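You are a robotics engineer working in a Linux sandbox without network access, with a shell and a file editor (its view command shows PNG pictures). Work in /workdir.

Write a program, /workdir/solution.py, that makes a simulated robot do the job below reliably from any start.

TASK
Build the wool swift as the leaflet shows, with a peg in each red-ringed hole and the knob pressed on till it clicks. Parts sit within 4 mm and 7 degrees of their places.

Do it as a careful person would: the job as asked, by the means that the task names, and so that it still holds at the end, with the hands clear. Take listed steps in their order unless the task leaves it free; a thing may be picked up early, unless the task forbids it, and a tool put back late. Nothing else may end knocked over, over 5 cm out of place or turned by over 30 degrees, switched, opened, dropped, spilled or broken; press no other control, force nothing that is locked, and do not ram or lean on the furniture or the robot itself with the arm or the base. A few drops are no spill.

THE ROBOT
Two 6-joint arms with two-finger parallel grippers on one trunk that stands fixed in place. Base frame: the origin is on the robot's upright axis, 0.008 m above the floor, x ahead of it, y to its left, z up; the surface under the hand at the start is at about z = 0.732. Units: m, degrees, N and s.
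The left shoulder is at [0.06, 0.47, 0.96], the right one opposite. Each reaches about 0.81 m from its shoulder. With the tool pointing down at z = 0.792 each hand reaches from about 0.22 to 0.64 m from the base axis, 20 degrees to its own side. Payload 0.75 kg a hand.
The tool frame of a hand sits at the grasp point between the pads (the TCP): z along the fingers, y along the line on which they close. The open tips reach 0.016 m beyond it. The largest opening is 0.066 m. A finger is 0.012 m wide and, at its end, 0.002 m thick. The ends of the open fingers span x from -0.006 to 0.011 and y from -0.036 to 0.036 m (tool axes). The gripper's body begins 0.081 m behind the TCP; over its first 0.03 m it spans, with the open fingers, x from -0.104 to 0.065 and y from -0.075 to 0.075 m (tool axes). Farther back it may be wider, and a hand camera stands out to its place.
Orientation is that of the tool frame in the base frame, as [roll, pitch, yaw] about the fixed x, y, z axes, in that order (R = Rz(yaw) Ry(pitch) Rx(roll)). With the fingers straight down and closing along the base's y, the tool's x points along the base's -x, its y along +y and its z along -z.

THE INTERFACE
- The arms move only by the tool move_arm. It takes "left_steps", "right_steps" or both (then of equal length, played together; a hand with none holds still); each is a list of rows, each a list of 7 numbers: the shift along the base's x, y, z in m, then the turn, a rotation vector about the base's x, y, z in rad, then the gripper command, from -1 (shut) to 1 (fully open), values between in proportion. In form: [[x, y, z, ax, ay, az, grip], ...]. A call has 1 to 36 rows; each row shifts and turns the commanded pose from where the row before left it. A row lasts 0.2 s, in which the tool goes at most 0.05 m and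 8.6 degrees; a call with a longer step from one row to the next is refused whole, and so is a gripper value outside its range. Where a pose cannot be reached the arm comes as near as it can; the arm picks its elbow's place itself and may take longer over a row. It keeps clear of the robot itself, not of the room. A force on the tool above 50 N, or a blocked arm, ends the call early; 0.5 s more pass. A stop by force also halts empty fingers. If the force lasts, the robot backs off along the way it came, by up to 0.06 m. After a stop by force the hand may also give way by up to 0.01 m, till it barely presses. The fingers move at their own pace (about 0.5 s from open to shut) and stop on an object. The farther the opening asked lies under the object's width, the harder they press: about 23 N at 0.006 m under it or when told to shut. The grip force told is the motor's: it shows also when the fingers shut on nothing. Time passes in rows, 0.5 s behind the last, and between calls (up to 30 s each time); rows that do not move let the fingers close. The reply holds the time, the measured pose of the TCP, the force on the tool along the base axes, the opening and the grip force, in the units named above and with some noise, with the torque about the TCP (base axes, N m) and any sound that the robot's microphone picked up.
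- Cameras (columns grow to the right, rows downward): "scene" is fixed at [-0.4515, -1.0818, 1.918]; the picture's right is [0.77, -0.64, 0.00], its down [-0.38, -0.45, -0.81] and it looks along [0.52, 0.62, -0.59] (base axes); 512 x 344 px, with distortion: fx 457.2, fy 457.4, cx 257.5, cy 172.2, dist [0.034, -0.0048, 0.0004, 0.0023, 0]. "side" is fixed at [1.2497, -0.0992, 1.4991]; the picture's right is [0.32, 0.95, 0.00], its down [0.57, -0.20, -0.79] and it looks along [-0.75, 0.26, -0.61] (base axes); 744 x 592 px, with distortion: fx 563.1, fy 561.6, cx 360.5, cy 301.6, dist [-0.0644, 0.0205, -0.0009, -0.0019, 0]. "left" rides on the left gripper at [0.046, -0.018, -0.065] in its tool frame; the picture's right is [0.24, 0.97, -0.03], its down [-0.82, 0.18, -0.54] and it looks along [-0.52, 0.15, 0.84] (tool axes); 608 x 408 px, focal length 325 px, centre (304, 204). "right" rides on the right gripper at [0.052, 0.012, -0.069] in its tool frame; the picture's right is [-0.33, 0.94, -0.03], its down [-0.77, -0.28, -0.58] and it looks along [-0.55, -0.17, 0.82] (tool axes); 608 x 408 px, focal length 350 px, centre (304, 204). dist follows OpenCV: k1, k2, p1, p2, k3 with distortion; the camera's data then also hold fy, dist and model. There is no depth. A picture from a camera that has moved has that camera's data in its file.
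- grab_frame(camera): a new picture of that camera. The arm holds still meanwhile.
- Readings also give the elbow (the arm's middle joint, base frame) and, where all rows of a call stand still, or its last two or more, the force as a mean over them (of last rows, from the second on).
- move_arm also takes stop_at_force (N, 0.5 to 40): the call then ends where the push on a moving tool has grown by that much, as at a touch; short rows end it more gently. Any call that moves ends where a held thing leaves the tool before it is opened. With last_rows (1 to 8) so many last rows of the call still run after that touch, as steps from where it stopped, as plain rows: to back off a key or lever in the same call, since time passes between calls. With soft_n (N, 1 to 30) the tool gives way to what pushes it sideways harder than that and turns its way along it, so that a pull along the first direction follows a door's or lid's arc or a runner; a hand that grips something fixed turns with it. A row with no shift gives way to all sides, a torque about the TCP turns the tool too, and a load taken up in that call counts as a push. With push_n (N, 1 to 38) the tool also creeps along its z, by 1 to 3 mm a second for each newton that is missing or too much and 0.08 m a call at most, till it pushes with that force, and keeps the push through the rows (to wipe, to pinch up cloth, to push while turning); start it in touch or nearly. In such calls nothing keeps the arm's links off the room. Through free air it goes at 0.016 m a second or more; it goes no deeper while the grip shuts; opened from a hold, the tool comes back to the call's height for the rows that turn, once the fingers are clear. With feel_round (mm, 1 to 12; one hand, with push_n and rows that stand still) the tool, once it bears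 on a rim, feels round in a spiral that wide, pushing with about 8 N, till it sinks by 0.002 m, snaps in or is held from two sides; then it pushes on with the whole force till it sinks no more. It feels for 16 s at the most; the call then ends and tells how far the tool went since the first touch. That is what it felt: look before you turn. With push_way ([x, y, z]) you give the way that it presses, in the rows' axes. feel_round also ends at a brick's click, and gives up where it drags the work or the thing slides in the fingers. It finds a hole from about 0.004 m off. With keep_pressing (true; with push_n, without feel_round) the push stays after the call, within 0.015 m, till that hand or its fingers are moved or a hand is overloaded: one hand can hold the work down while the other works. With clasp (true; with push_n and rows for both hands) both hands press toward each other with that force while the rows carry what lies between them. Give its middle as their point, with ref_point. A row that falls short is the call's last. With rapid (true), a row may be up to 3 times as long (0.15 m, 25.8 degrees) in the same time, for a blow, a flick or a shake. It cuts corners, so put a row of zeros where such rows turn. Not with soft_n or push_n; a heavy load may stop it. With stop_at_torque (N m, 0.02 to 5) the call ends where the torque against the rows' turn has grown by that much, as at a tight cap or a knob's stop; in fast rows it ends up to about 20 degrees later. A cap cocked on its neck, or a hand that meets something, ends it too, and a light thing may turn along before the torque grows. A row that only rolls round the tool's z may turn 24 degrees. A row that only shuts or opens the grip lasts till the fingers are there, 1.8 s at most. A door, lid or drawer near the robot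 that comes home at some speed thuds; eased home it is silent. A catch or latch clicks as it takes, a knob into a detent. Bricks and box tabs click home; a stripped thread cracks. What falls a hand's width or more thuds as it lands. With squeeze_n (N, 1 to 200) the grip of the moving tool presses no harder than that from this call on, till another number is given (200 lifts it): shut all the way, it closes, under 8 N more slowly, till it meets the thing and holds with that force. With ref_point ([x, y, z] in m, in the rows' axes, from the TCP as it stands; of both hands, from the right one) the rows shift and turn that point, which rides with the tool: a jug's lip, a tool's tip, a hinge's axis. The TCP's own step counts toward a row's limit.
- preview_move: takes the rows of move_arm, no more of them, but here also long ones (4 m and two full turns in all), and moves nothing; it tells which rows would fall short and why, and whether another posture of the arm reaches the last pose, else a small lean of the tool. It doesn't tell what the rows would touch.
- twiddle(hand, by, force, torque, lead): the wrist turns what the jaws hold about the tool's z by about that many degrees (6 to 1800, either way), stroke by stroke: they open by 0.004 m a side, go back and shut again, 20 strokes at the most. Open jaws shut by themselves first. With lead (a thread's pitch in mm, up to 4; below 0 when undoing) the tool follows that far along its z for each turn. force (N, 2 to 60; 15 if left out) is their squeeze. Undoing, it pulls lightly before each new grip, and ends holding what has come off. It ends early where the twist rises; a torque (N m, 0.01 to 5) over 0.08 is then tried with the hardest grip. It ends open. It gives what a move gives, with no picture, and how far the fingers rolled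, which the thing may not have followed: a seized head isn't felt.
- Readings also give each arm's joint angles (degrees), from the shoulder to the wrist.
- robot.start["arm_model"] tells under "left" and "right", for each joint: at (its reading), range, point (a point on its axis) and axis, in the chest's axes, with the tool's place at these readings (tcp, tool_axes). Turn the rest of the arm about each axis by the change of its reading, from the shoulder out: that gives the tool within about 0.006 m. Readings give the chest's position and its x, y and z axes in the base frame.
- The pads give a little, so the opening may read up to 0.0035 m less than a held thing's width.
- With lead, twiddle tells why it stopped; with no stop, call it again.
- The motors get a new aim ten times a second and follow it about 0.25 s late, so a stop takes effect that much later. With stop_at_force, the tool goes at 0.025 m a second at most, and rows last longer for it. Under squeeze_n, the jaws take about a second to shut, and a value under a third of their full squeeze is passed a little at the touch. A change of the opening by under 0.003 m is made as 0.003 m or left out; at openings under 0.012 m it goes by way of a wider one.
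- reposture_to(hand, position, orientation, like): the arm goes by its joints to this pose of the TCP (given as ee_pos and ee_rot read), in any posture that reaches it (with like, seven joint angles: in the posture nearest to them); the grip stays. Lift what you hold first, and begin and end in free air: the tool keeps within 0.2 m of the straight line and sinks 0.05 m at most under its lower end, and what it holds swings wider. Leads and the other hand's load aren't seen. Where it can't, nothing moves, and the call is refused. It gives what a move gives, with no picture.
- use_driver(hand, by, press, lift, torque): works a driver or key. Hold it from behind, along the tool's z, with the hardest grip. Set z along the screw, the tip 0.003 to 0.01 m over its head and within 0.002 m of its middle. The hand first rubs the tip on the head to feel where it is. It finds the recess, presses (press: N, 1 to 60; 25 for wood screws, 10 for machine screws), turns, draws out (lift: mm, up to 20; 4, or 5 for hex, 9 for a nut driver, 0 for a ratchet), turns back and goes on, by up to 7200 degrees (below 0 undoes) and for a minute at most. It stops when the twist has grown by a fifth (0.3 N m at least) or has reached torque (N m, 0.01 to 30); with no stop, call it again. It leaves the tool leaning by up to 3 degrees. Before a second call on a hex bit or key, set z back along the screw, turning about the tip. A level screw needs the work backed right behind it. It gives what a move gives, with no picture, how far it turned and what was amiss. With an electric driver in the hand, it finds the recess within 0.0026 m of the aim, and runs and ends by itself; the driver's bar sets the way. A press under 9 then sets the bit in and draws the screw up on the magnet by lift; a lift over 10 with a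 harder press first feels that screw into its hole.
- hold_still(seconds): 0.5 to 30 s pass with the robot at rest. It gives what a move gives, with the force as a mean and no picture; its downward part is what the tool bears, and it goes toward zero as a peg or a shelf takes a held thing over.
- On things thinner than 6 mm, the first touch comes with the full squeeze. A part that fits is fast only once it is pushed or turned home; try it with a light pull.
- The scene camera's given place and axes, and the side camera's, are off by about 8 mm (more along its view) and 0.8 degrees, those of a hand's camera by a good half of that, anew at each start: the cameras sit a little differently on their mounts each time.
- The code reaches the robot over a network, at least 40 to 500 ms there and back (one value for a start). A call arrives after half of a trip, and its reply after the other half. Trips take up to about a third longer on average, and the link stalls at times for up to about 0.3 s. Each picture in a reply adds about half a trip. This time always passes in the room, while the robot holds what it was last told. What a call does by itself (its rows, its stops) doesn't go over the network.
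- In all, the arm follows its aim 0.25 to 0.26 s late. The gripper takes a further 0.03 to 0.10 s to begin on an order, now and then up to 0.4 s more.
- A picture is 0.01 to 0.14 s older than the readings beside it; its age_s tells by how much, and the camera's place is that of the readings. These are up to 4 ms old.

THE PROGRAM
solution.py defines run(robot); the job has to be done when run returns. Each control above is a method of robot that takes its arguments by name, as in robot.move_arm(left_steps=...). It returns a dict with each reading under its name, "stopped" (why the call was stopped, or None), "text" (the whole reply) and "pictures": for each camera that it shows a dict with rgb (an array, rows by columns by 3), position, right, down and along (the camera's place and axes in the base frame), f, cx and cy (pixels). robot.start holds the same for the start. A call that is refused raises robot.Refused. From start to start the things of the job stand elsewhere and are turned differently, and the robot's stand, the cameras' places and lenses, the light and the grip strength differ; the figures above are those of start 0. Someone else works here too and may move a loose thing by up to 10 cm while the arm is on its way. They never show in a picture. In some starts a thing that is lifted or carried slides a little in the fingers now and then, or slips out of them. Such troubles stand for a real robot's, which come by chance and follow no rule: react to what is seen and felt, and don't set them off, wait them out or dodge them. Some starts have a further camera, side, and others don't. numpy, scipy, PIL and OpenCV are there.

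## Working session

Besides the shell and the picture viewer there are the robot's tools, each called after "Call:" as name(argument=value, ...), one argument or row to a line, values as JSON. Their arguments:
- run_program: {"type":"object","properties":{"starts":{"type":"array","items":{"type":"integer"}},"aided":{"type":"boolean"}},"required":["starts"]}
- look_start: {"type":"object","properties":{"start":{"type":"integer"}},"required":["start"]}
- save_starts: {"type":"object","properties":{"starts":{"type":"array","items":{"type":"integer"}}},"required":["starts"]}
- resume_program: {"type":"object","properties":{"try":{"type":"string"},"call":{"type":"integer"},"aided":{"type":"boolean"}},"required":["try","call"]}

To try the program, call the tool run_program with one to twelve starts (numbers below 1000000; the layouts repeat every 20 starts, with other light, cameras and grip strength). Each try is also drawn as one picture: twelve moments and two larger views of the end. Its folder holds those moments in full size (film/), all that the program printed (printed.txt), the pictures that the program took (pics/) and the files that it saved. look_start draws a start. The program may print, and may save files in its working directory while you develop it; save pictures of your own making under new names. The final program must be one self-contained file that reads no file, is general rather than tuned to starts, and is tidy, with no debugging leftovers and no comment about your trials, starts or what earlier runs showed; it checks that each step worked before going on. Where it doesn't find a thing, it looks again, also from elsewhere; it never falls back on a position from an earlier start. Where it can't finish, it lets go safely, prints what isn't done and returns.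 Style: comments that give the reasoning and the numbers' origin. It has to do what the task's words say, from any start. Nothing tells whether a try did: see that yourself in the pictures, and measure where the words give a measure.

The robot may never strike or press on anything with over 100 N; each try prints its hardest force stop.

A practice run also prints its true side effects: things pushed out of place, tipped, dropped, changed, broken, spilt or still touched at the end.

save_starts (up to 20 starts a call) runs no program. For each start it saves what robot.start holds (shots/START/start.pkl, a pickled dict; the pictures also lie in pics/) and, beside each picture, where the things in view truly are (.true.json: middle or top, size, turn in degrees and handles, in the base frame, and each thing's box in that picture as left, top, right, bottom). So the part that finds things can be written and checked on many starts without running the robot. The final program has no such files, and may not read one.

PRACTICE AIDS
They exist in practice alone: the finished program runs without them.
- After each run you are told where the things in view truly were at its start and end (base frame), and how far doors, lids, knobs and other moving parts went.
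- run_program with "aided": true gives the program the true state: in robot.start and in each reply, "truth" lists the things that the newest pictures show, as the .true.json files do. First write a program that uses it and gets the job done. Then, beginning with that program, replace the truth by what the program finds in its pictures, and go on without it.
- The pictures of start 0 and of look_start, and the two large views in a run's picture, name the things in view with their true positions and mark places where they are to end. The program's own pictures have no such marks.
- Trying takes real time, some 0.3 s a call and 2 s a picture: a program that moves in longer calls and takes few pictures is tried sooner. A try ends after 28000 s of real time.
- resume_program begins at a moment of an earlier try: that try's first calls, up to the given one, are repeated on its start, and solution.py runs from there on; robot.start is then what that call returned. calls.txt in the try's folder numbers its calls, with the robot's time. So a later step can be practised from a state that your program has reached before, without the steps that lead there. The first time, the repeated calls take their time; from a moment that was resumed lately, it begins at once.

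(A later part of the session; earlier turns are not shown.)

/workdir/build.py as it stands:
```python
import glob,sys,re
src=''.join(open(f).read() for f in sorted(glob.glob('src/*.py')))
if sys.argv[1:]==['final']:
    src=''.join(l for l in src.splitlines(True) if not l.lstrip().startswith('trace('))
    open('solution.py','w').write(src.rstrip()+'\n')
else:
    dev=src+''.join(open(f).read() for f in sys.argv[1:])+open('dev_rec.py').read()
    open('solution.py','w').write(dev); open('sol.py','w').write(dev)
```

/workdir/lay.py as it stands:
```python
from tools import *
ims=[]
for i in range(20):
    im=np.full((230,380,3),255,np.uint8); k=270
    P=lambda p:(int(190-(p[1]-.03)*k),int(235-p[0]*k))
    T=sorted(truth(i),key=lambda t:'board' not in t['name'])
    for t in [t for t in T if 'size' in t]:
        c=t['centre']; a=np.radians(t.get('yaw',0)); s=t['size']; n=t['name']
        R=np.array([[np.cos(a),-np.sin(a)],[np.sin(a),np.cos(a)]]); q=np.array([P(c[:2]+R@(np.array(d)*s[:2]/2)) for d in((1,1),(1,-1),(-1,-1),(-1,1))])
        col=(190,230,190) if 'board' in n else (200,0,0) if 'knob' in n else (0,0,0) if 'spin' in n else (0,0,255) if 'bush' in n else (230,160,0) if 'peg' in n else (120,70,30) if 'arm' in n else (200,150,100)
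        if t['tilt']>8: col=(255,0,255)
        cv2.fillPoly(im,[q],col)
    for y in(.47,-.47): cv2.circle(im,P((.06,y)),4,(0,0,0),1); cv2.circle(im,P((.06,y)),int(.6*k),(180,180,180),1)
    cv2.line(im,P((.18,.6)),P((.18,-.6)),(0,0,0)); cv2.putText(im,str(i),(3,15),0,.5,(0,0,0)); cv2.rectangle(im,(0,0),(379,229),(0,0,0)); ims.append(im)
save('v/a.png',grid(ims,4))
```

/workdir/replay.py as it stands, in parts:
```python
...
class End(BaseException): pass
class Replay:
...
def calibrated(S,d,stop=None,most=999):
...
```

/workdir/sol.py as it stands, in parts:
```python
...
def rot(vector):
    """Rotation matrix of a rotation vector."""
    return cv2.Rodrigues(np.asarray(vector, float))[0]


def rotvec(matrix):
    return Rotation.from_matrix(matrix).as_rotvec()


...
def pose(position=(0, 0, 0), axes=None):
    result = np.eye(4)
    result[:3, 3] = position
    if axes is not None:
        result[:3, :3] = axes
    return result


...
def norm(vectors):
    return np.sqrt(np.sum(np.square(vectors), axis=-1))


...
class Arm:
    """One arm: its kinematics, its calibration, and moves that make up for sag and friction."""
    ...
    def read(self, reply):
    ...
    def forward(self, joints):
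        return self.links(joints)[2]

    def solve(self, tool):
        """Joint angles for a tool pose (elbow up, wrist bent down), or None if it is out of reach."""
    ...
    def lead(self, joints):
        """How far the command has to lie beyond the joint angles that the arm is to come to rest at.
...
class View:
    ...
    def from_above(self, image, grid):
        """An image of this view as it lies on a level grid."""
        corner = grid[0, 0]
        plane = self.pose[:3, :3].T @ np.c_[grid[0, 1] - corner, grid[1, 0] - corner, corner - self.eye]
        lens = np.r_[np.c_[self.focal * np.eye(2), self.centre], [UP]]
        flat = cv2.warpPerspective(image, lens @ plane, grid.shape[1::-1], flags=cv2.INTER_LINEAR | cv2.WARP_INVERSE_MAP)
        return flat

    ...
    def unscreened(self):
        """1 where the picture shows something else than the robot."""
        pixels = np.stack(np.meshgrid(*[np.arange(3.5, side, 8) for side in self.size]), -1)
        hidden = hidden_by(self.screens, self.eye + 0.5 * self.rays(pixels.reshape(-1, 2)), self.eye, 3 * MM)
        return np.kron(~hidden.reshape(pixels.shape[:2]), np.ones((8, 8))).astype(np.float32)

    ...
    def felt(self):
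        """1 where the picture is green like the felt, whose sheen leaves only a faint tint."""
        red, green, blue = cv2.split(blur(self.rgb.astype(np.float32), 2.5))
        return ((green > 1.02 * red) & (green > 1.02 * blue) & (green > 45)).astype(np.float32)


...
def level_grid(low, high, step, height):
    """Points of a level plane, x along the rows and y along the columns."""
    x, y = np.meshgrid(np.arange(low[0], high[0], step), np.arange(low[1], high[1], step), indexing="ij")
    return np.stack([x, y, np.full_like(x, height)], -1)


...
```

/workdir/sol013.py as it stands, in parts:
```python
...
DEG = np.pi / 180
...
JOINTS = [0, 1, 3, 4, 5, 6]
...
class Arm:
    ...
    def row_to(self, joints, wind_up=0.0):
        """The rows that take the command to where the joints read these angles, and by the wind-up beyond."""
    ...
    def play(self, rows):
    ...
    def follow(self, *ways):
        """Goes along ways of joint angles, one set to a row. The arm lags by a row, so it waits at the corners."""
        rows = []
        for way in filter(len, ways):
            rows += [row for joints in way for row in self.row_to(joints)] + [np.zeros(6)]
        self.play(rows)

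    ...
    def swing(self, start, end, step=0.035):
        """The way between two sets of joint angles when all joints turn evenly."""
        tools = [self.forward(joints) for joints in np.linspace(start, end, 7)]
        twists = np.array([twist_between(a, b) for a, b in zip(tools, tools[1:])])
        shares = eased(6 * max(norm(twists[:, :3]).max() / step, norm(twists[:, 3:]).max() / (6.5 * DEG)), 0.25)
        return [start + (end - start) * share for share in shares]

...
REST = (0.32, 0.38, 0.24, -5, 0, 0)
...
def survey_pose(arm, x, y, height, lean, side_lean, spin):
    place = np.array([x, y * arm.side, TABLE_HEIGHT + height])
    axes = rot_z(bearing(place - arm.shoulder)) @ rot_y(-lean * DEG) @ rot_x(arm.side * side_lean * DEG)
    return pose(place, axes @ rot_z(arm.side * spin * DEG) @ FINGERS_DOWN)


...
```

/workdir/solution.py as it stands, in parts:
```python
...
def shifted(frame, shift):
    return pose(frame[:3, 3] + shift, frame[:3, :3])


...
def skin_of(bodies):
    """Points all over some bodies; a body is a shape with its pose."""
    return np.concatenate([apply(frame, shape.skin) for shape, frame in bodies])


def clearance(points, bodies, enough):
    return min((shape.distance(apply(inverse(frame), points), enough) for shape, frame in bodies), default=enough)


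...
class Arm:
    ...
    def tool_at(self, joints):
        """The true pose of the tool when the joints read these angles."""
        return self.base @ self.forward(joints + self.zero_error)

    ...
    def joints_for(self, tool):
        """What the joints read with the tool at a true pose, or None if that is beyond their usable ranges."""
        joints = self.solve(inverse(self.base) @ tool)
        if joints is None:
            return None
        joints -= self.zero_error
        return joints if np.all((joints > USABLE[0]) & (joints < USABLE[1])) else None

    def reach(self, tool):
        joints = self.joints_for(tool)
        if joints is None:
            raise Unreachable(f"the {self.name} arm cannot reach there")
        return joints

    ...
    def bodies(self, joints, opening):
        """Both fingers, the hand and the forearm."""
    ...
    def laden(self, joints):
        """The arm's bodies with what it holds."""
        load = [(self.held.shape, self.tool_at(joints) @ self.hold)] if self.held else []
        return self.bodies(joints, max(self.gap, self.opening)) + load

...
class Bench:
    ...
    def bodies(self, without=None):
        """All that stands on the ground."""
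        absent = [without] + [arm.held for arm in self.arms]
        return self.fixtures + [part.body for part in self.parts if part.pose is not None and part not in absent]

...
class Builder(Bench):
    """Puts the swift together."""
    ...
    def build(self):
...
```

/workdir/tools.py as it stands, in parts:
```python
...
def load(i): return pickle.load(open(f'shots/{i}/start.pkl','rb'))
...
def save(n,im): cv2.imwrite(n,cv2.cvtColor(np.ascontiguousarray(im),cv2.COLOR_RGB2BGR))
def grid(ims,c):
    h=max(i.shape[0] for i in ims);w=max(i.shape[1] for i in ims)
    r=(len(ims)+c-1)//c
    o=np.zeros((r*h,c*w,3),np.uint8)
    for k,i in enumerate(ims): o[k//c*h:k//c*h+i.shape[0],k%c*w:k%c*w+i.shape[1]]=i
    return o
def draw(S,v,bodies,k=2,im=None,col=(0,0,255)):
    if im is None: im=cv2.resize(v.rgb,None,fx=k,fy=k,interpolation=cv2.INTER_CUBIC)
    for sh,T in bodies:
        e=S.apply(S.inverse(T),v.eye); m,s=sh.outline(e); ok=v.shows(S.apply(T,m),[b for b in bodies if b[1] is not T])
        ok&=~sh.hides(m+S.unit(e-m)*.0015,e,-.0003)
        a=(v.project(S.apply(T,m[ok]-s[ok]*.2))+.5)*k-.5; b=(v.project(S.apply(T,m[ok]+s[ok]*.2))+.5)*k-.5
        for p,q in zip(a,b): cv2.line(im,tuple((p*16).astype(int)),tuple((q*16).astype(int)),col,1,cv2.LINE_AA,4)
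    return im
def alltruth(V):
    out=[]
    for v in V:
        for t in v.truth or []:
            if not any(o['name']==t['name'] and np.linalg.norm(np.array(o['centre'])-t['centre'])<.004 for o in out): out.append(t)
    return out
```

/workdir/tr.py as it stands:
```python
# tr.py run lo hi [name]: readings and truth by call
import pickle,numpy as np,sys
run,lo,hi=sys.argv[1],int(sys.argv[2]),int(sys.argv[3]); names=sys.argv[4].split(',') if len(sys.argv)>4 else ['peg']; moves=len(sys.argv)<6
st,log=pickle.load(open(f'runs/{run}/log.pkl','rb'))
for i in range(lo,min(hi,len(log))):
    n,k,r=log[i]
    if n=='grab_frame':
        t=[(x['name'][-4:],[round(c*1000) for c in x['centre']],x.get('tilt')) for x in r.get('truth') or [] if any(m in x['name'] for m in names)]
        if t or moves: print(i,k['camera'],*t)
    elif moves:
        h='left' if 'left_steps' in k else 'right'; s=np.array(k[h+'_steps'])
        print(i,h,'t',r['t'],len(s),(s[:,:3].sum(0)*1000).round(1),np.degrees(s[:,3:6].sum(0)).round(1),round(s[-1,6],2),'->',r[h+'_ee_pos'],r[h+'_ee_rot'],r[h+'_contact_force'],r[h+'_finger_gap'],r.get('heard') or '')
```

View /workdir/v/b.png

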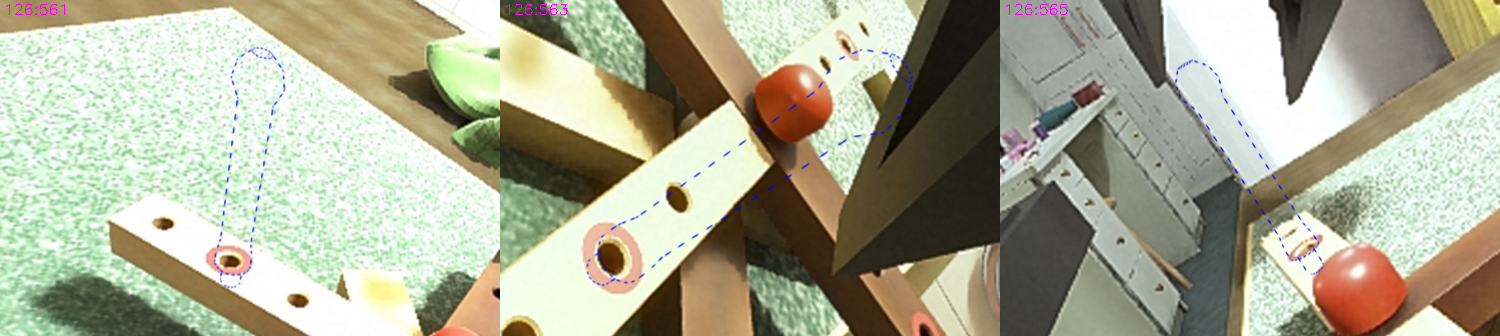

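```bash
cd /workdir; export OMP_NUM_THREADS=1; cat > jf.py <<E
# jf.py RUN...: per move: commanded joints, joints before/after -> v/jf.pkl
import sol as S, numpy as np, pickle, sys, glob
class R: pass
out=[]
for d in sorted(sum([glob.glob('runs/'+a) for a in sys.argv[1:]],[])):
    st,log=pickle.load(open(d+'/log.pkl','rb')); r=R(); r.start=st
    for h in('left','right'):
        a=S.Arm(r,h); C=None
        a0=S.Arm(r,h); C=a.command.copy(); t0=0
        for i,(n,k,rep) in enumerate(log):
            if n!='move_arm' or h+'_steps' not in k: continue
            q0=a.joints.copy(); c0=a.solve(C); rows=np.array(k[h+'_steps'])
            for row in rows: C=S.pose(C[:3,3]+row[:3],S.rot(row[3:6])@C[:3,:3])
            a.read(rep)
            if rep['stopped'] or 'out of reach' in rep['text']: break
            c=a.solve(C)
            if c is None or c0 is None: continue
            T=a.forward(a.joints); J=np.array([np.r_[(a.forward(a.joints+e)-T)[:3,3],S.rotvec(a.forward(a.joints+e)[:3,:3]@T[:3,:3].T)] for e in 1e-5*np.eye(6)])/1e-5
            out.append(dict(run=d[-2:],h=h,i=i,n=len(rows),q0=q0,q=a.joints.copy(),c0=c0,c=c,tau=J@np.r_[rep[h+'_contact_force'],rep[h+'_torque']],t=rep['t'],reach=S.norm(T[:2,3]-a.shoulder[:2]),grip=rep[h+'_finger_force']))
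pickle.dump(out,open('v/jf.pkl','wb')); print(len(out))
E
python jf.py '013_*'; cat > jf2.py <<E
import pickle,numpy as np,sys
np.set_printoptions(suppress=True,linewidth=200,precision=2,floatmode='fixed',sign=' ')
D=pickle.load(open('v/jf.pkl','rb'))
for d in D:
    if d['run']==sys.argv[1] and int(sys.argv[2])<=d['i']<=int(sys.argv[3]) and d['h']==sys.argv[4]: print(d['i'],d['n'],'dc',np.degrees(d['c']-d['c0'])[:5],'dq',np.degrees(d['q']-d['q0'])[:5],'e',np.degrees(d['c']-d['q'])[:5])
E
python jf2.py 47 405 418 right; python jf2.py 49 453 467 right
```

```text
5861
405 2 dc [ 0.17  1.75 -2.96 -1.66  2.12] dq [ 0.04  1.86 -2.30 -1.16  1.77] e [ 0.27 -0.11 -0.76 -0.16 -0.70]
406 1 dc [ 0.09  0.20 -0.34  0.13 -0.53] dq [ 0.20  0.27 -0.49 -0.20 -0.27] e [ 0.16 -0.18 -0.61  0.18 -0.97]
407 1 dc [ 0.05 -1.34 -0.13 -0.21 -0.03] dq [ 0.05  0.10 -0.07  0.04 -0.35] e [ 0.16 -1.62 -0.67 -0.07 -0.64]
408 1 dc [-0.07 -1.06  0.34  0.23  0.07] dq [ 0.01 -0.01  0.01  0.05  0.02] e [ 0.07 -2.66 -0.34  0.11 -0.60]
409 1 dc [-0.07 -0.13  0.24  0.04  0.09] dq [-0.04 -0.11 -0.20  0.15  0.26] e [ 0.04 -2.69  0.10  0.00 -0.77]
410 1 dc [-0.06  2.28  0.15  0.07 -0.30] dq [ 0.04 -0.06  0.42  0.06 -0.35] e [-0.06 -0.35 -0.17  0.01 -0.71]
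411 1 dc [-0.08  0.37  0.16  0.05 -0.36] dq [-0.08 -0.00  0.44  0.35 -0.58] e [-0.06  0.02 -0.45 -0.29 -0.49]
412 1 dc [-0.05  0.15  0.19  0.19 -0.38] dq [-0.04  0.17 -0.04  0.14 -0.21] e [-0.06 -0.00 -0.22 -0.24 -0.66]
413 1 dc [-0.01  0.17  0.07  0.07 -0.14] dq [-0.05  0.26 -0.03  0.10 -0.10] e [-0.03 -0.09 -0.12 -0.26 -0.71]
414 1 dc [ 0.03  0.24  0.03  0.04 -0.18] dq [-0.02  0.55  0.17 -0.62 -0.17] e [ 0.02 -0.40 -0.25  0.39 -0.72]
417 2 dc [-0.05  0.08  0.23 -0.51  0.08] dq [ 0.05 -0.05  0.35 -0.53 -0.36] e [-0.07 -0.28 -0.37  0.41 -0.29]
418 4 dc [ 0.00  0.00  0.00  0.00  0.00] dq [-0.03  0.04  0.20  0.03 -0.13] e [-0.04 -0.32 -0.57  0.38 -0.16]
453 2 dc [ 0.11  0.42  0.59 -0.72 -1.02] dq [ 0.01  0.48  0.37 -0.35 -0.91] e [-0.06 -1.10  1.83 -0.89 -1.39]
454 1 dc [ 0.10 -1.74 -0.55  0.27  0.74] dq [-0.02  0.12 -0.75  0.25  0.70] e [ 0.06 -2.96  2.02 -0.87 -1.34]
455 1 dc [ 0.11 -0.15 -0.11  0.12  0.41] dq [-0.03 -0.10  0.22  0.10 -0.25] e [ 0.20 -3.01  1.70 -0.84 -0.68]
456 1 dc [ 0.10 -0.08  0.41  0.03 -0.04] dq [ 0.29 -0.00  0.01 -0.70  0.46] e [ 0.01 -3.09  2.10 -0.11 -1.19]
457 1 dc [ 0.08  0.07  0.17 -0.12 -0.20] dq [ 0.14 -0.03  0.06 -0.15  0.00] e [-0.05 -2.99  2.20 -0.08 -1.39]
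458 1 dc [-0.06  0.20  0.25 -0.02 -0.21] dq [ 0.04  0.03 -0.04 -0.14  0.04] e [-0.14 -2.82  2.49  0.03 -1.63]
459 1 dc [-0.07  0.05  0.22 -0.01 -0.08] dq [-0.01 -0.03  0.48  0.14 -0.28] e [-0.20 -2.73  2.23 -0.11 -1.43]
460 1 dc [-0.13 -0.38  0.30  0.06 -0.27] dq [ 0.03  0.01  0.10 -0.06 -0.10] e [-0.36 -3.12  2.43  0.01 -1.60]
461 1 dc [-0.06 -0.08  0.18 -0.01 -0.14] dq [-0.09  0.07 -0.07  0.05  0.20] e [-0.33 -3.27  2.67 -0.05 -1.94]
462 1 dc [-0.03  2.22  0.03  0.06 -0.32] dq [-0.12 -0.00  1.12  0.52 -1.27] e [-0.24 -1.05  1.59 -0.51 -1.00]
463 1 dc [-0.12  0.55  0.30  0.15 -0.93] dq [ 0.03  0.50  0.06  0.02 -0.15] e [-0.39 -0.99  1.83 -0.38 -1.77]
466 2 dc [ 0.16  0.12  0.50  0.33  0.54] dq [ 0.15 -0.00  0.82 -0.03 -0.63] e [-0.38 -0.87  1.51 -0.02 -0.61]
467 4 dc [ 0.00  0.00  0.00  0.00  0.00] dq [-0.03  0.01 -0.05  0.26 -0.02] e [-0.35 -0.88  1.56 -0.28 -0.59]
```

```bash
cd /workdir; export OMP_NUM_THREADS=1; python - <<E
import pickle,numpy as np
np.set_printoptions(suppress=True,linewidth=200,precision=3)
st,log=pickle.load(open('runs/013_start47/log.pkl','rb'))
R=[r for n,k,r in log[405:420] if n=='move_arm']
for key,s in(('left_ee_pos',1e3),('left_ee_rot',1),('left_joint angles',1),('left_elbow',1e3),('left_contact_force',1),('left_torque',1)): print(key,np.std([r[key] for r in R],0)*s)
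for i in range(405,419):
    n,k,r=log[i]
    if n=='move_arm': print(i,r['right_joint angles'],r['right_elbow'])
D=pickle.load(open('v/jf.pkl','rb'))
for d in D:
    if d['run']=='47' and 405<=d['i']<=418: print(d['i'],d['tau'])
E
```

```text
left_ee_pos [0.    0.    0.027]
left_ee_rot [0.    0.    0.042]
left_joint angles [0. 0. 0. 0. 0. 0. 0.]
left_elbow [0. 0. 0.]
left_contact_force [0.447 0.369 0.463]
left_torque [0.022 0.018 0.014]
405 [46.1, 53.5, 0.0, 49.7, 13.9, 42.0, -23.8] [0.252, -0.2711, 1.0901]
406 [46.3, 53.8, 0.0, 49.1, 13.7, 41.8, -23.0] [0.252, -0.27, 1.0891]
407 [46.3, 54.0, 0.0, 49.0, 13.7, 41.5, -23.5] [0.2521, -0.2689, 1.0878]
408 [46.3, 53.9, 0.0, 49.0, 13.8, 41.6, -23.5] [0.2521, -0.2689, 1.0878]
409 [46.3, 53.8, 0.0, 49.0, 13.9, 41.6, -23.5] [0.2508, -0.27, 1.089]
410 [46.3, 53.7, 0.0, 49.3, 14.1, 41.4, -23.7] [0.2512, -0.2689, 1.089]
411 [46.3, 53.7, 0.0, 49.7, 14.4, 40.8, -24.2] [0.2511, -0.27, 1.0889]
412 [46.2, 53.9, 0.0, 49.7, 14.5, 40.6, -24.3] [0.252, -0.2701, 1.089]
413 [46.2, 54.1, 0.0, 49.8, 14.6, 40.3, -24.5] [0.252, -0.2692, 1.088]
414 [46.2, 54.7, 0.0, 49.9, 14.0, 40.3, -23.8] [0.2531, -0.269, 1.085]
417 [46.2, 54.7, 0.0, 50.1, 13.4, 40.1, -23.4] [0.253, -0.2681, 1.0851]
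418 [46.2, 54.7, 0.0, 50.4, 13.5, 39.8, -23.5] [0.2529, -0.269, 1.085]
405 [ 0.051  1.525  4.174 -0.183  2.903  0.01 ]
406 [1.069 0.846 3.358 0.04  2.658 0.   ]
407 [-0.43   2.486  1.453 -0.26   0.42  -0.043]
408 [-0.96   1.011 -1.915 -0.147 -2.087 -0.037]
409 [-0.589 -1.096 -4.308  0.048 -3.341 -0.058]
410 [-0.536 -2.565 -2.336  0.039 -1.026 -0.019]
411 [-0.393 -2.097 -1.943  0.033 -0.807  0.003]
412 [-0.36  -3.064 -2.269  0.087 -0.753  0.007]
413 [-0.123 -2.766 -2.204  0.087 -0.762 -0.026]
414 [ 0.348  0.621  2.694 -0.08   2.024  0.012]
417 [-0.312 -2.291 -2.226  0.173 -1.02   0.058]
418 [-0.579 -1.571 -2.91   0.146 -1.773  0.054]
```

```bash
cd /workdir; cat > exp6.py <<E
def run(robot):
    l,a=Arm(robot,'left'),Arm(robot,'right'); l.other,a.other=a,l
    l.follow(l.swing(l.aim,l.solve(survey_pose(l,*REST))))
    q=np.array([46,40,52,14,42,-23.])*DEG
    a.follow(a.swing(a.aim,q)); a.lead=lambda j:np.zeros(6)
    c=a.solve(a.command)
    def go(*cs):
        a.play([r for x in cs for r in a.row_to(x)]); return np.r_[np.array(a.reply['right_joint angles'])[JOINTS],np.array(a.reply['right_ee_pos'])*1e3,a.reply['right_contact_force'],a.reply['right_torque']]
    out={}
    out['zero']=[go(c) for _ in range(12)]+[go(c,c,c,c,c) for _ in range(6)]
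    for j in range(5):
        e=np.eye(6)[j]*DEG*(.2 if j==1 else .1)
        out[j]=[np.r_[go(c+k*e),k*e[j]/DEG] for k in [*range(20),*range(20,-20,-1),*range(-20,1)]]
    _pickle.dump(out,open('out.pkl','wb'))
E
python build.py exp6.py
```

```text
(no output)
```

Call:
run_program(
  starts=[47,49],
)

```text
start 47: the program ran to its end; ended at 351 s after 425 calls; force stops 0; side effects: none; picture: runs/014_start47/film.png
truly, at the start (base frame, m): swift foot middle [0.341, 0.111, 0.76], turned -132.0 degrees; cross foot middle [0.416, 0.254, 0.76], turned 179.0 degrees; steel spindle middle [0.399, -0.211, 0.782], turned -4.0 degrees; nylon bush middle [0.46, -0.356, 0.757], turned 39.0 degrees; swift arm middle [0.417, 0.308, 0.759], turned -176.0 degrees; swift arm middle [0.49, 0.432, 0.757], turned 172.0 degrees; skein peg middle [0.496, -0.251, 0.801], turned 154.0 degrees; skein peg middle [0.571, -0.246, 0.801], turned -86.0 degrees; skein peg middle [0.5, -0.316, 0.801], turned -86.0 degrees; skein peg middle [0.575, -0.311, 0.801], turned -32.0 degrees; red knob middle [0.319, -0.131, 0.761], turned 56.0 degrees; green work board middle [0.437, 0.008, 0.755], turned -86.0 degrees
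truly, at the end (base frame, m): swift foot middle [0.341, 0.111, 0.76], turned -132.0 degrees; cross foot middle [0.416, 0.254, 0.76], turned 179.0 degrees; steel spindle middle [0.399, -0.211, 0.782], turned -4.0 degrees; nylon bush middle [0.46, -0.356, 0.757], turned 39.0 degrees; swift arm middle [0.417, 0.308, 0.759], turned -176.0 degrees; swift arm middle [0.49, 0.432, 0.757], turned 172.0 degrees; skein peg middle [0.496, -0.251, 0.801], turned 154.0 degrees; skein peg middle [0.571, -0.246, 0.801], turned -86.0 degrees; skein peg middle [0.5, -0.316, 0.801], turned -86.0 degrees; skein peg middle [0.575, -0.311, 0.801], turned -32.0 degrees; red knob middle [0.319, -0.131, 0.761], turned 56.0 degrees; green work board middle [0.437, 0.008, 0.755], turned -86.0 degrees; green shorts middle [0.735, 0.161, 0.772], its own corners (two of the hem, then the upper outer ends) [[0.786, 0.125, 0.741], [0.76, 0.233, 0.741], [0.781, 0.251, 0.765], [0.829, 0.124, 0.744]], the middle of its top edge [0.739, 0.247, 0.785], 20% lying open; yellow long-sleeved top middle [0.747, -0.135, 0.769], its own corners (two of the hem, then the upper outer ends) [[0.718, -0.217, 0.742], [0.667, -0.079, 0.744], [0.736, -0.04, 0.75], [0.767, -0.13, 0.743]], the middle of its top edge [0.785, -0.105, 0.764], 17% lying open

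start 49: the program ran to its end; ended at 425 s after 425 calls; force stops 0; side effects: none; picture: runs/014_start49/film.png
truly, at the start (base frame, m): swift foot middle [0.595, 0.136, 0.759], turned 32.0 degrees; cross foot middle [0.544, 0.267, 0.759], turned -5.0 degrees; steel spindle middle [0.457, -0.237, 0.781], turned -116.0 degrees; nylon bush middle [0.676, -0.125, 0.756], turned 159.0 degrees; swift arm middle [0.539, 0.401, 0.758], turned -1.0 degrees; swift arm middle [0.564, 0.341, 0.758], turned 176.0 degrees; skein peg middle [0.554, -0.242, 0.8], turned -101.0 degrees; skein peg middle [0.657, -0.239, 0.801], turned 132.0 degrees; skein peg middle [0.58, -0.303, 0.801], turned -91.0 degrees; skein peg middle [0.655, -0.305, 0.801], turned -91.0 degrees; red knob middle [0.527, -0.33, 0.76], turned -18.0 degrees; green work board middle [0.545, 0.03, 0.754], turned -91.0 degrees
truly, at the end (base frame, m): swift foot middle [0.595, 0.136, 0.759], turned 32.0 degrees; cross foot middle [0.544, 0.267, 0.759], turned -5.0 degrees; steel spindle middle [0.457, -0.237, 0.781], turned -116.0 degrees; nylon bush middle [0.676, -0.125, 0.756], turned 159.0 degrees; swift arm middle [0.539, 0.401, 0.758], turned -1.0 degrees; swift arm middle [0.564, 0.341, 0.758], turned 176.0 degrees; skein peg middle [0.554, -0.242, 0.8], turned -101.0 degrees; skein peg middle [0.657, -0.239, 0.801], turned 132.0 degrees; skein peg middle [0.58, -0.303, 0.801], turned -91.0 degrees; skein peg middle [0.655, -0.305, 0.801], turned -91.0 degrees; red knob middle [0.527, -0.33, 0.76], turned -18.0 degrees; green work board middle [0.545, 0.03, 0.754], turned -91.0 degrees; green shorts middle [0.85, 0.143, 0.771], its own corners (two of the hem, then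 the upper outer ends) [[0.897, 0.102, 0.74], [0.88, 0.213, 0.74], [0.903, 0.229, 0.764], [0.94, 0.098, 0.743]], the middle of its top edge [0.86, 0.228, 0.784], 20% lying open
```

```bash
cd /workdir; cat > pl.py <<E
import cv2,numpy as np
from tools import *
COL=[(220,0,0),(0,140,0),(0,0,255),(200,140,0),(160,0,200),(0,170,170),(0,0,0)]
def plot(series,title='',w=380,h=260,dots=False,lim=None):
    im=np.full((h,w,3),255,np.uint8); A=np.concatenate([np.c_[x,y] for x,y in series]); lo,hi=(A.min(0),A.max(0)+1e-9) if lim is None else np.array(lim,float)
    P=lambda x,y:np.c_[35+(np.asarray(x)-lo[0])/(hi[0]-lo[0])*(w-45),h-18-(np.asarray(y)-lo[1])/(hi[1]-lo[1])*(h-36)].astype(np.int32)
    for k,(x,y) in enumerate(series):
        if dots:
            for p in P(x,y): cv2.circle(im,tuple(map(int,p)),1,COL[k%7],-1)
        else: cv2.polylines(im,[P(x,y)],False,COL[k%7],1,cv2.LINE_AA)
    for v in np.linspace(lo[1],hi[1],5): cv2.putText(im,'%.2f'%v,(0,int(P([0],[v])[0,1])),0,.33,(0,0,0))
    for v in np.linspace(lo[0],hi[0],5): cv2.putText(im,'%.2f'%v,(int(P([v],[0])[0,0])-20,h-4),0,.33,(0,0,0))
    cv2.putText(im,title,(40,12),0,.45,(0,0,0)); return im
E
python - <<E
from pl import *
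import pickle
ims=[]
for s in (47,49):
    o=pickle.load(open(f'runs/014_start{s}/out.pkl','rb')); z=np.array(o['zero']); print(z[:,:9].std(0).round(2))
    for j in range(5):
        A=np.array(o[j]); n=np.arange(len(A))
        ims.append(plot([(n,A[:,k]-A[0,k]) for k in range(5)]+[(n,A[:,-1])],f'{s} joint {j}',300,260))
save('v/a.png',grid(ims,5))
E
```

```text
[0. 0. 0. 0. 0. 0. 0. 0. 0.]
[0.   0.   0.   0.   0.   0.   0.   0.05 0.  ]
```

View /workdir/v/a.png

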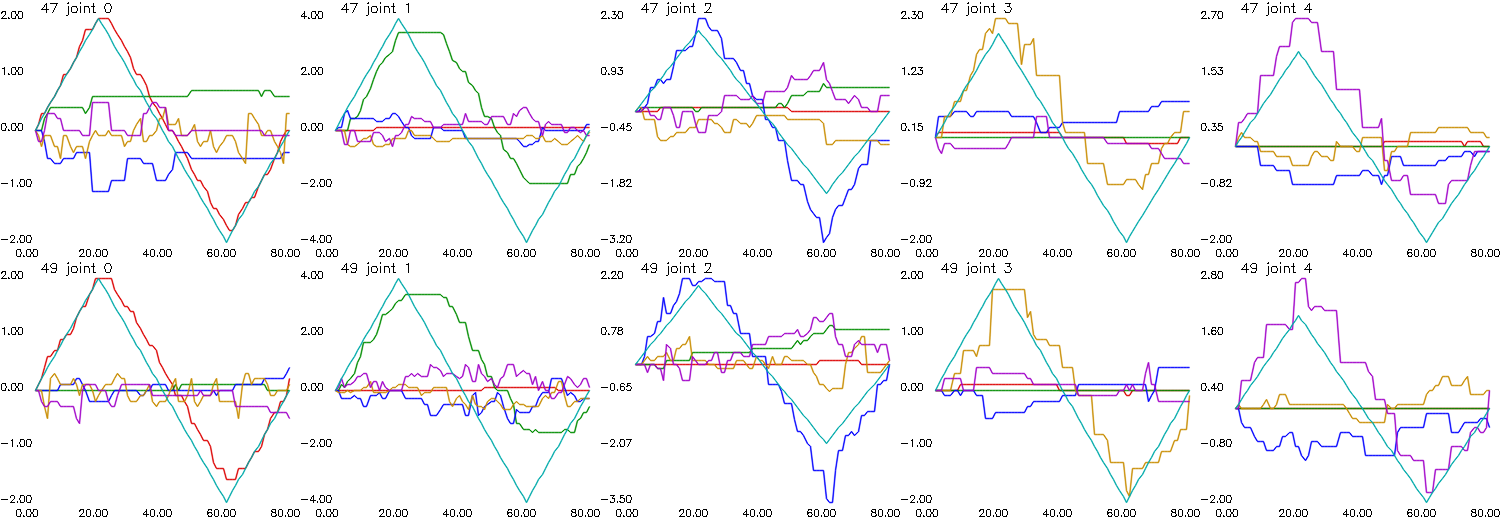

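```bash
cd /workdir; export OMP_NUM_THREADS=1
python build.py; grep -e "knob" runs/013_start58/trace.txt | head -12 | cut -c1-140; python - <<E
import sol as S, numpy as np
from replay import *
from tools import *
S._OUT=open('/dev/null','w')
arms,V,z=calibrated(S,'013_start44',most=28)
print([(t['centre'],t['yaw'],t['size']) for t in alltruth(V) if 'board' in t['name']])
g=S.level_grid(*S.WORKSPACE,3*S.MM,z)
green, seen = np.sum([[v.from_above(im, g) * (S.norm(g - v.eye) < 0.6) for im in (v.felt() * v.unscreened, v.unscreened)] for v in V], 0)
rgb=np.sum([v.from_above(v.rgb*v.unscreened[...,None],g)*(S.norm(g - v.eye) < 0.6)[...,None] for v in V],0)/(seen[...,None]+1e-3)
a=np.dstack([green/(seen+1e-3)*255]*3); a[seen<.5]=(255,0,0)
import os; os.system('python show.py 013_start58 93 97')
b=cv2.imread('v/a.png')[...,::-1]
save('v/a.png',grid([cv2.resize(grid([a[::-1,::-1].astype(np.uint8),rgb[::-1,::-1].astype(np.uint8)],2),None,fx=1.3,fy=1.3),b[:336]],1))
E
```

```text
[58]    candidate knob [ 0.475 -0.465  0.749] support 0.404 tilt 2.118 [248. 112. 111.]
[58]    candidate knob [ 0.556 -0.336  0.749] support 0.21 tilt 5.531 [219.  202.5 156.5]
[58]    candidate knob [ 0.476 -0.468  0.749] support 0.422 tilt 1.891 [247. 111. 111.]
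[58]    candidate knob [ 0.554 -0.336  0.749] support 0.198 tilt 5.437 [221.  206.  158.5]
[58]    candidate knob [ 0.478 -0.471  0.739] support 0.396 tilt 1.86 [244. 110. 110.]
[58]    candidate knob [0.476 0.325 0.739] support 0.2 tilt 3.712 [177.5 148.5 107. ]
[58]    candidate knob [ 0.478 -0.47   0.739] support 0.422 tilt 1.635 [245. 110. 109.]
[58] found knob [ 0.477 -0.47   0.755] support 0.422 tilt 1.891
[377] refit knob support 0.446 moved [-0.3  1.3 -0. ] tilt 1.952 doubt 0.268 #69
[377] seated? knob [  60.1 -468.8  -66.6] tilt 1.952 turn 42.609
[377] grip knob right at [ 0.  0. 15.] lean 15.0 play 20.0 take [ -6.7  30.5 109.   25.8  35.7 -77.2]
[380] refit knob support 0.496 moved [0.529 0.695 0.207] tilt 1.921 doubt 0.478 #70
[([0.5, -0.06, 0.763], -93.0, [0.846, 0.346, 0.031])]
```

View /workdir/v/a.png

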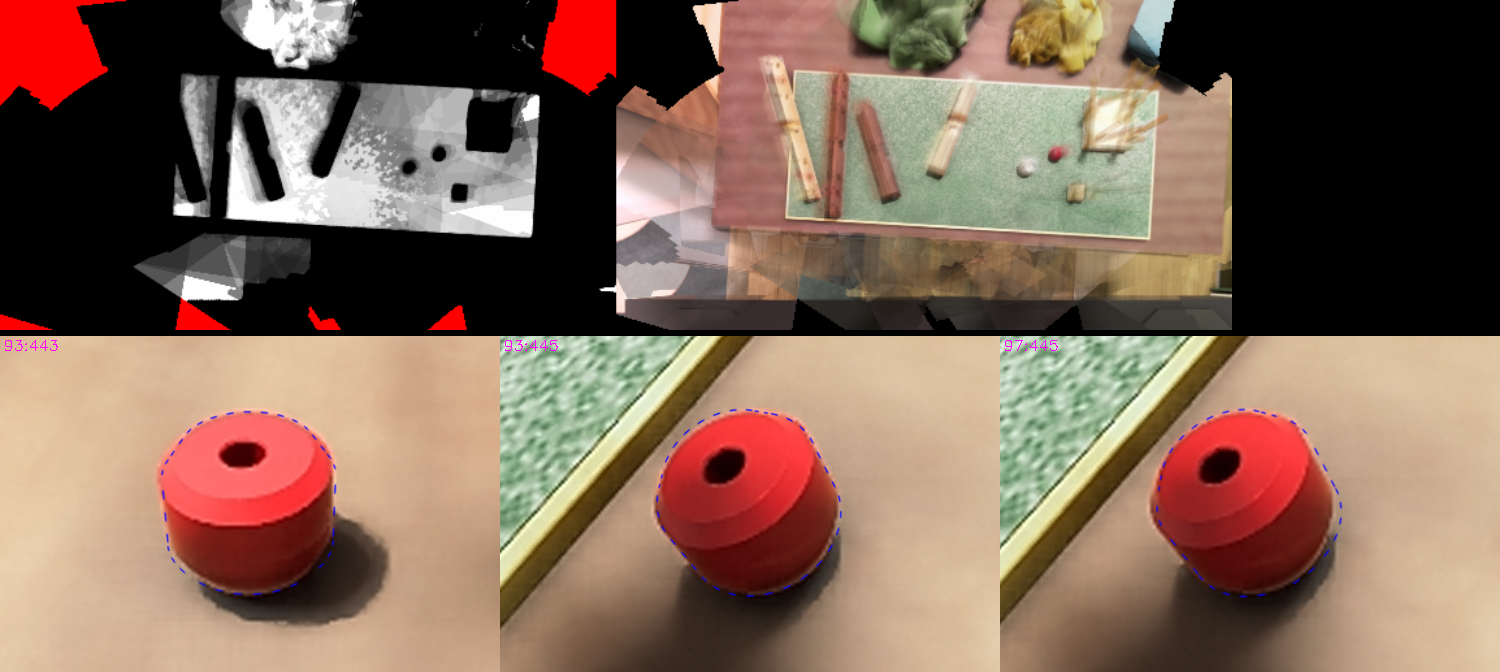

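```bash
cd /workdir; export OMP_NUM_THREADS=1
cat > rp.py <<E
# rp.py RUN STOP [module]: replay the run's own code up to a call; pickles the builder's state to v/state_RUN_STOP.pkl
import sys,importlib.util,pickle,numpy as np,time
from replay import *
run,stop=sys.argv[1],int(sys.argv[2])
spec=importlib.util.spec_from_file_location('sol',f'runs/{run}/solution.py'); S=importlib.util.module_from_spec(spec); sys.modules['sol']=S; spec.loader.exec_module(S)
S._OUT=open('/dev/null','w'); R=Replay(run,stop); B=S.Builder(R); tv=B.travel
def travel(arm,goal):
    try: tv(arm,goal)
    except S.Unreachable:
        names=['platform','stands','shelf']+[p.name for p in B.parts]
        for nm,q in(('start',arm.aim),('goal',arm.reach(goal))):
            print(run,R.i,nm,np.degrees(q).round(),arm.tool_at(q)[:3,3].round(3))
            for h in(0,.02,.04,.07,.1,.14):
                j=arm.joints_for(S.shifted(arm.tool_at(q),h*S.UP))
                print('  ',h,None if j is None else [(n,round(c*1e3)) for n,b in zip(names,B.bodies()) for c in [S.clearance(S.skin_of(arm.laden(j)),[b],.03)] if c<.03])
                if j is None: break
        raise End()
B.travel=travel
try: B.build()
except End: pass
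E
(python rp.py 013_start42 290 > v/r1.txt 2>&1; python rp.py 013_start51 302 > v/r3.txt 2>&1) & python rp.py 013_start56 300 > v/r2.txt 2>&1; wait; cat v/r1.txt v/r2.txt v/r3.txt
```

```text
013_start42 286 start [-44.  16. 121.  61.  54.  -2.] [0.418 0.622 0.87 ]
   0 []
   0.02 []
   0.04 []
   0.07 []
   0.1 []
   0.14 []
013_start42 286 goal [-17.  26. 105.   4.  50. -19.] [0.452 0.58  0.806]
   0 [('dark arm', 24)]
   0.02 []
   0.04 []
   0.07 []
   0.1 []
   0.14 []
013_start56 297 start [   9.   25.   89.   14.   50. -103.] [0.569 0.356 0.897]
   0 []
   0.02 []
   0.04 []
   0.07 []
   0.1 []
   0.14 []
013_start56 297 goal [  3.  38.  92.  47.  44. 145.] [0.575 0.349 0.799]
   0 [('shelf', 18), ('dark arm', 23)]
   0.02 [('shelf', 18)]
   0.04 [('shelf', 18)]
   0.07 [('shelf', 18)]
   0.1 [('shelf', 18)]
   0.14 [('shelf', 18)]
013_start51 299 start [ 88.  46.  63. -58.  70.  63.] [0.247 0.093 0.908]
   0 []
   0.02 []
   0.04 []
   0.07 []
   0.1 []
   0.14 []
013_start51 299 goal [ 20. -11. 116.  -0.  80.   1.] [ 0.32 -0.38  0.99]
   0 []
   0.02 []
   0.04 []
   0.07 []
   0.1 []
   0.14 []
```

```bash
cd /workdir; export OMP_NUM_THREADS=1; grep -v -e candidate -e calibration runs/013_start41/trace.txt | awk -F'[][]' '($2>=196 && $2<=239)' | grep -v -e "refit bush" | cut -c1-130; python tr.py 013_start41 196 250 spindle,bush,cross x | cut -c1-200
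```

```text
[200] refit foot support 0.587 moved [-0.288 -0.066  0.396] tilt 0.544 doubt 0.287 #31
[200] refit cross foot support 0.606 moved [-0.811 -0.9   -0.098] tilt 0.673 doubt 0.227 #32
[200] refit spindle support 0.396 moved [-0.029 -0.275  0.381] tilt 1.178 doubt 0.658 #33
[200] seated? spindle [0.5   0.345 0.597] tilt 1.178 turn 36.908
[205] seated? bush [ 192.1 -182.1  -22.9] tilt 1.21 turn 2.799
[205] grip bush right at [ 0.   0.  13.5] lean 45.0 play 14.0 take [ 42.1  59.9  59.1 -55.9  60.  102.6]
[221] take miss [-2.2 -4.6 -8.3]
[222] gap 35.0 36.303
[223] put [  41.3   48.2   77.9   56.1   49.  -103.1]
[228] hold bush (0, 0, 0) support 0.378 state [ 2.1 -0.2  5.3  0.4  0.5 -0.4  0. ] doubt 0.296 #39
[228] refit cross foot support 0.47 moved [-0.374 -0.274  0.106] tilt 0.065 doubt 0.542 #40
[228] refit spindle support 0.217 moved [0.415 0.025 0.896] tilt 0.672 doubt 0.658 #41
198 right ('foot', [404, -3, 767], 0) ('ndle', [403, -4, 793], 0) ('bush', [595, -186, 764], 0)
199 left ('foot', [404, -3, 767], 0) ('ndle', [403, -4, 793], 0) ('bush', [595, -186, 764], 0)
202 right ('foot', [404, -3, 767], 0) ('ndle', [403, -4, 793], 0) ('bush', [595, -186, 764], 0)
204 right ('foot', [404, -3, 767], 0) ('ndle', [403, -4, 793], 0) ('bush', [595, -186, 764], 0)
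206 right ('foot', [404, -3, 767], 0) ('ndle', [403, -4, 793], 0) ('bush', [595, -186, 764], 0)
215 right ('foot', [404, -3, 767], 0) ('ndle', [403, -4, 793], 0) ('bush', [595, -186, 764], 0)
225 right ('foot', [403, -4, 767], 0) ('ndle', [404, -3, 793], 3) ('bush', [396, -24, 804], 8)
227 left ('foot', [403, -4, 767], 0) ('ndle', [404, -3, 793], 3) ('bush', [396, -24, 804], 8)
246 right ('foot', [410, 7, 767], 0) ('ndle', [409, 8, 793], 3) ('bush', [402, -6, 840], 1)
248 left ('foot', [410, 7, 767], 0) ('ndle', [409, 8, 793], 3) ('bush', [402, -6, 840], 1)
```

```bash
cd /workdir; export OMP_NUM_THREADS=1; python jf2.py 41 205 224 right | cut -d' ' -f1,2,3- | sed 's/dc \[[^]]*\]//' ; python show.py 013_start41 c204 c206 c215
```

```text
205 34  dq [ 13.78  28.99 -23.80 -43.89  11.07] e [ 0.01 -1.81  2.66 -1.65 -1.23]
207 1  dq [-0.37  0.09 -0.07  0.34  0.05] e [-0.10 -1.90  2.56 -1.39 -0.77]
208 1  dq [-0.25  0.23 -0.58  0.17  0.40] e [ 0.07 -2.08  2.83 -1.85 -0.91]
209 4  dq [ 0.29  2.90 -0.43 -2.64 -1.12] e [ 0.19 -1.11  2.60 -1.88 -1.85]
210 1  dq [ 0.18  0.27 -0.05 -0.89 -1.05] e [-0.15 -0.68  2.30 -0.52 -0.92]
211 1  dq [-0.03  0.07 -0.08  0.35 -0.02] e [-0.32 -0.45  3.31 -0.78 -0.56]
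212 1  dq [ 0.07  0.27 -0.40 -0.09  0.48] e [-0.51 -0.38  3.82 -0.60 -0.82]
213 1  dq [ 0.03  0.13 -0.22 -0.03  0.26] e [-0.64 -0.14  4.08 -0.48 -0.79]
214 1  dq [ 0.02  0.03 -0.01 -0.21  0.07] e [-0.77  0.15  4.24 -0.18 -0.69]
216 1  dq [ 0.02  0.03 -0.03 -0.09  0.10] e [-0.87  0.36  4.60 -0.15 -0.73]
217 1  dq [-0.02 -0.01  0.03 -0.01 -0.03] e [-0.95  0.63  4.85 -0.08 -0.66]
218 1  dq [ 0.18  0.04  0.38 -0.98 -0.06] e [-1.22  0.83  4.79  0.93 -0.61]
219 1  dq [-0.00 -0.03  0.07 -0.02 -0.02] e [-1.33  1.04  5.10  0.95 -0.74]
220 1  dq [ 0.02 -0.17  0.41 -0.28 -0.30] e [-1.50  1.41  4.93  1.53 -0.57]
221 4  dq [-0.13 -0.02  0.39  0.73  0.50] e [-1.37  1.43  4.54  0.80 -1.07]
222 6  dq [-0.13 -1.61  1.79  2.83 -0.23] e [-1.30 -2.81  3.77 -0.68  0.61]
223 36  dq [ -1.82 -14.42  19.50 103.25  -7.87] e [-0.25 -1.00  1.71  1.96 -0.44]
224 1  dq [ 0.02  0.03  0.05  0.07 -0.13] e [-0.26 -1.03  1.66  1.89 -0.31]
```

View /workdir/v/a.png

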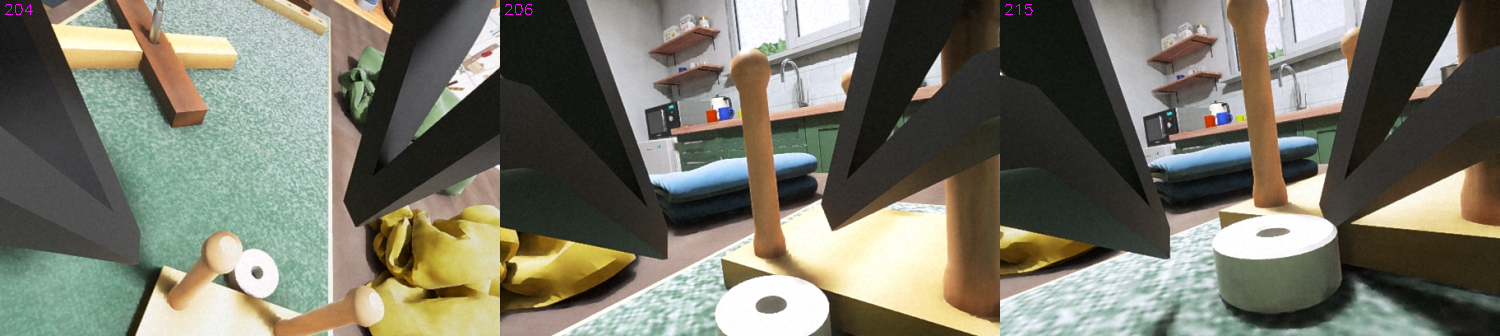

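```bash
cd /workdir; export OMP_NUM_THREADS=1; python - <<E
import sol as S,pickle,numpy as np
np.set_printoptions(precision=1,suppress=True,linewidth=200)
D=pickle.load(open('v/jf.pkl','rb'))
class R: start=pickle.load(open('shots/0/start.pkl','rb'))
A={h:S.Arm(R,h) for h in('left','right')}
for run in('41','43','47','49'):
  for h in A:
    a=A[h]; E=[]
    for d in D:
        if d['run']==run and d['h']==h and d['n']>5:
            C,Q=a.forward(d['c']-a.lead(d['q'])),a.forward(d['q']); E.append(np.r_[(Q-C)[:3,3]*1e3,np.degrees(S.rotvec(C[:3,:3].T@Q[:3,:3]))])
    E=np.array(E); n=len(E); print(run,h,n,*[np.median(x,0) for x in np.array_split(E,3)],'sd',np.median(abs(E-np.median(E,0)),0)*1.5)
E
```

```text
41 left 23 [ 1.4 -0.4 -2.2  0.3  0.4 -0. ] [ 0.   0.8 -6.9 -0.2  0.2 -0.1] [ 0.8  1.9 -1.3 -0.3  0.3 -0.2] sd [1.1 1.6 9.7 0.6 0.6 0.3]
41 right 85 [ 2.   3.2 -2.4  0.1  0.6 -0. ] [ 6.2  4.4 -1.8  0.4  0.9  0. ] [ 5.7  4.1 -2.8  0.7  0.9  0.2] sd [2.8 2.  9.2 0.8 0.7 0.3]
43 left 204 [ 1.3  0.8  1.6 -0.   0.4 -0.2] [ 2.6  0.2  0.9  0.   0.4 -0.2] [ 3.1  0.2 -0.4 -0.1  0.5  0. ] sd [2.8 1.7 5.7 0.5 0.5 0.3]
43 right 278 [1.3 0.1 2.6 0.  0.2 0.1] [ 1.1 -0.3  0.5  0.   0.5  0.2] [ 1.7 -1.1  5.9  0.2  0.5  0.1] sd [2.3 2.4 9.9 0.5 0.5 0.4]
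47 left 148 [ 0.4  0.9 -1.9  0.   0.4 -0.1] [-0.   0.3  2.3 -0.2 -0.1 -0.4] [-2.3 -0.5 -3.7 -0.6  0.5 -0.3] sd [3.1 2.3 8.  0.5 0.7 0.4]
47 right 201 [ 0.2 -0.1  1.6 -0.1  0.3  0.1] [0.3 0.5 3.3 0.2 0.4 0.2] [-1.8  1.7 -0.1  0.6  0.4  0.3] sd [3.2 2.3 5.9 0.7 0.3 0.4]
49 left 215 [-0.2  1.4 -2.6  0.1  0.4 -0.1] [-2.7  1.8  6.   0.1  0.4 -0.4] [-7.7  2.3  9.6  0.3  0.5 -0.7] sd [4.4 1.9 8.2 0.5 0.3 0.4]
49 right 113 [ 1.   4.1 -0.  -0.1  0.3  0. ] [ 1.3  4.   4.3  0.1  0.3 -0. ] [ 3.   0.4  0.1 -0.   0.3 -0.1] sd [3.  2.9 6.2 0.3 0.4 0.3]
```

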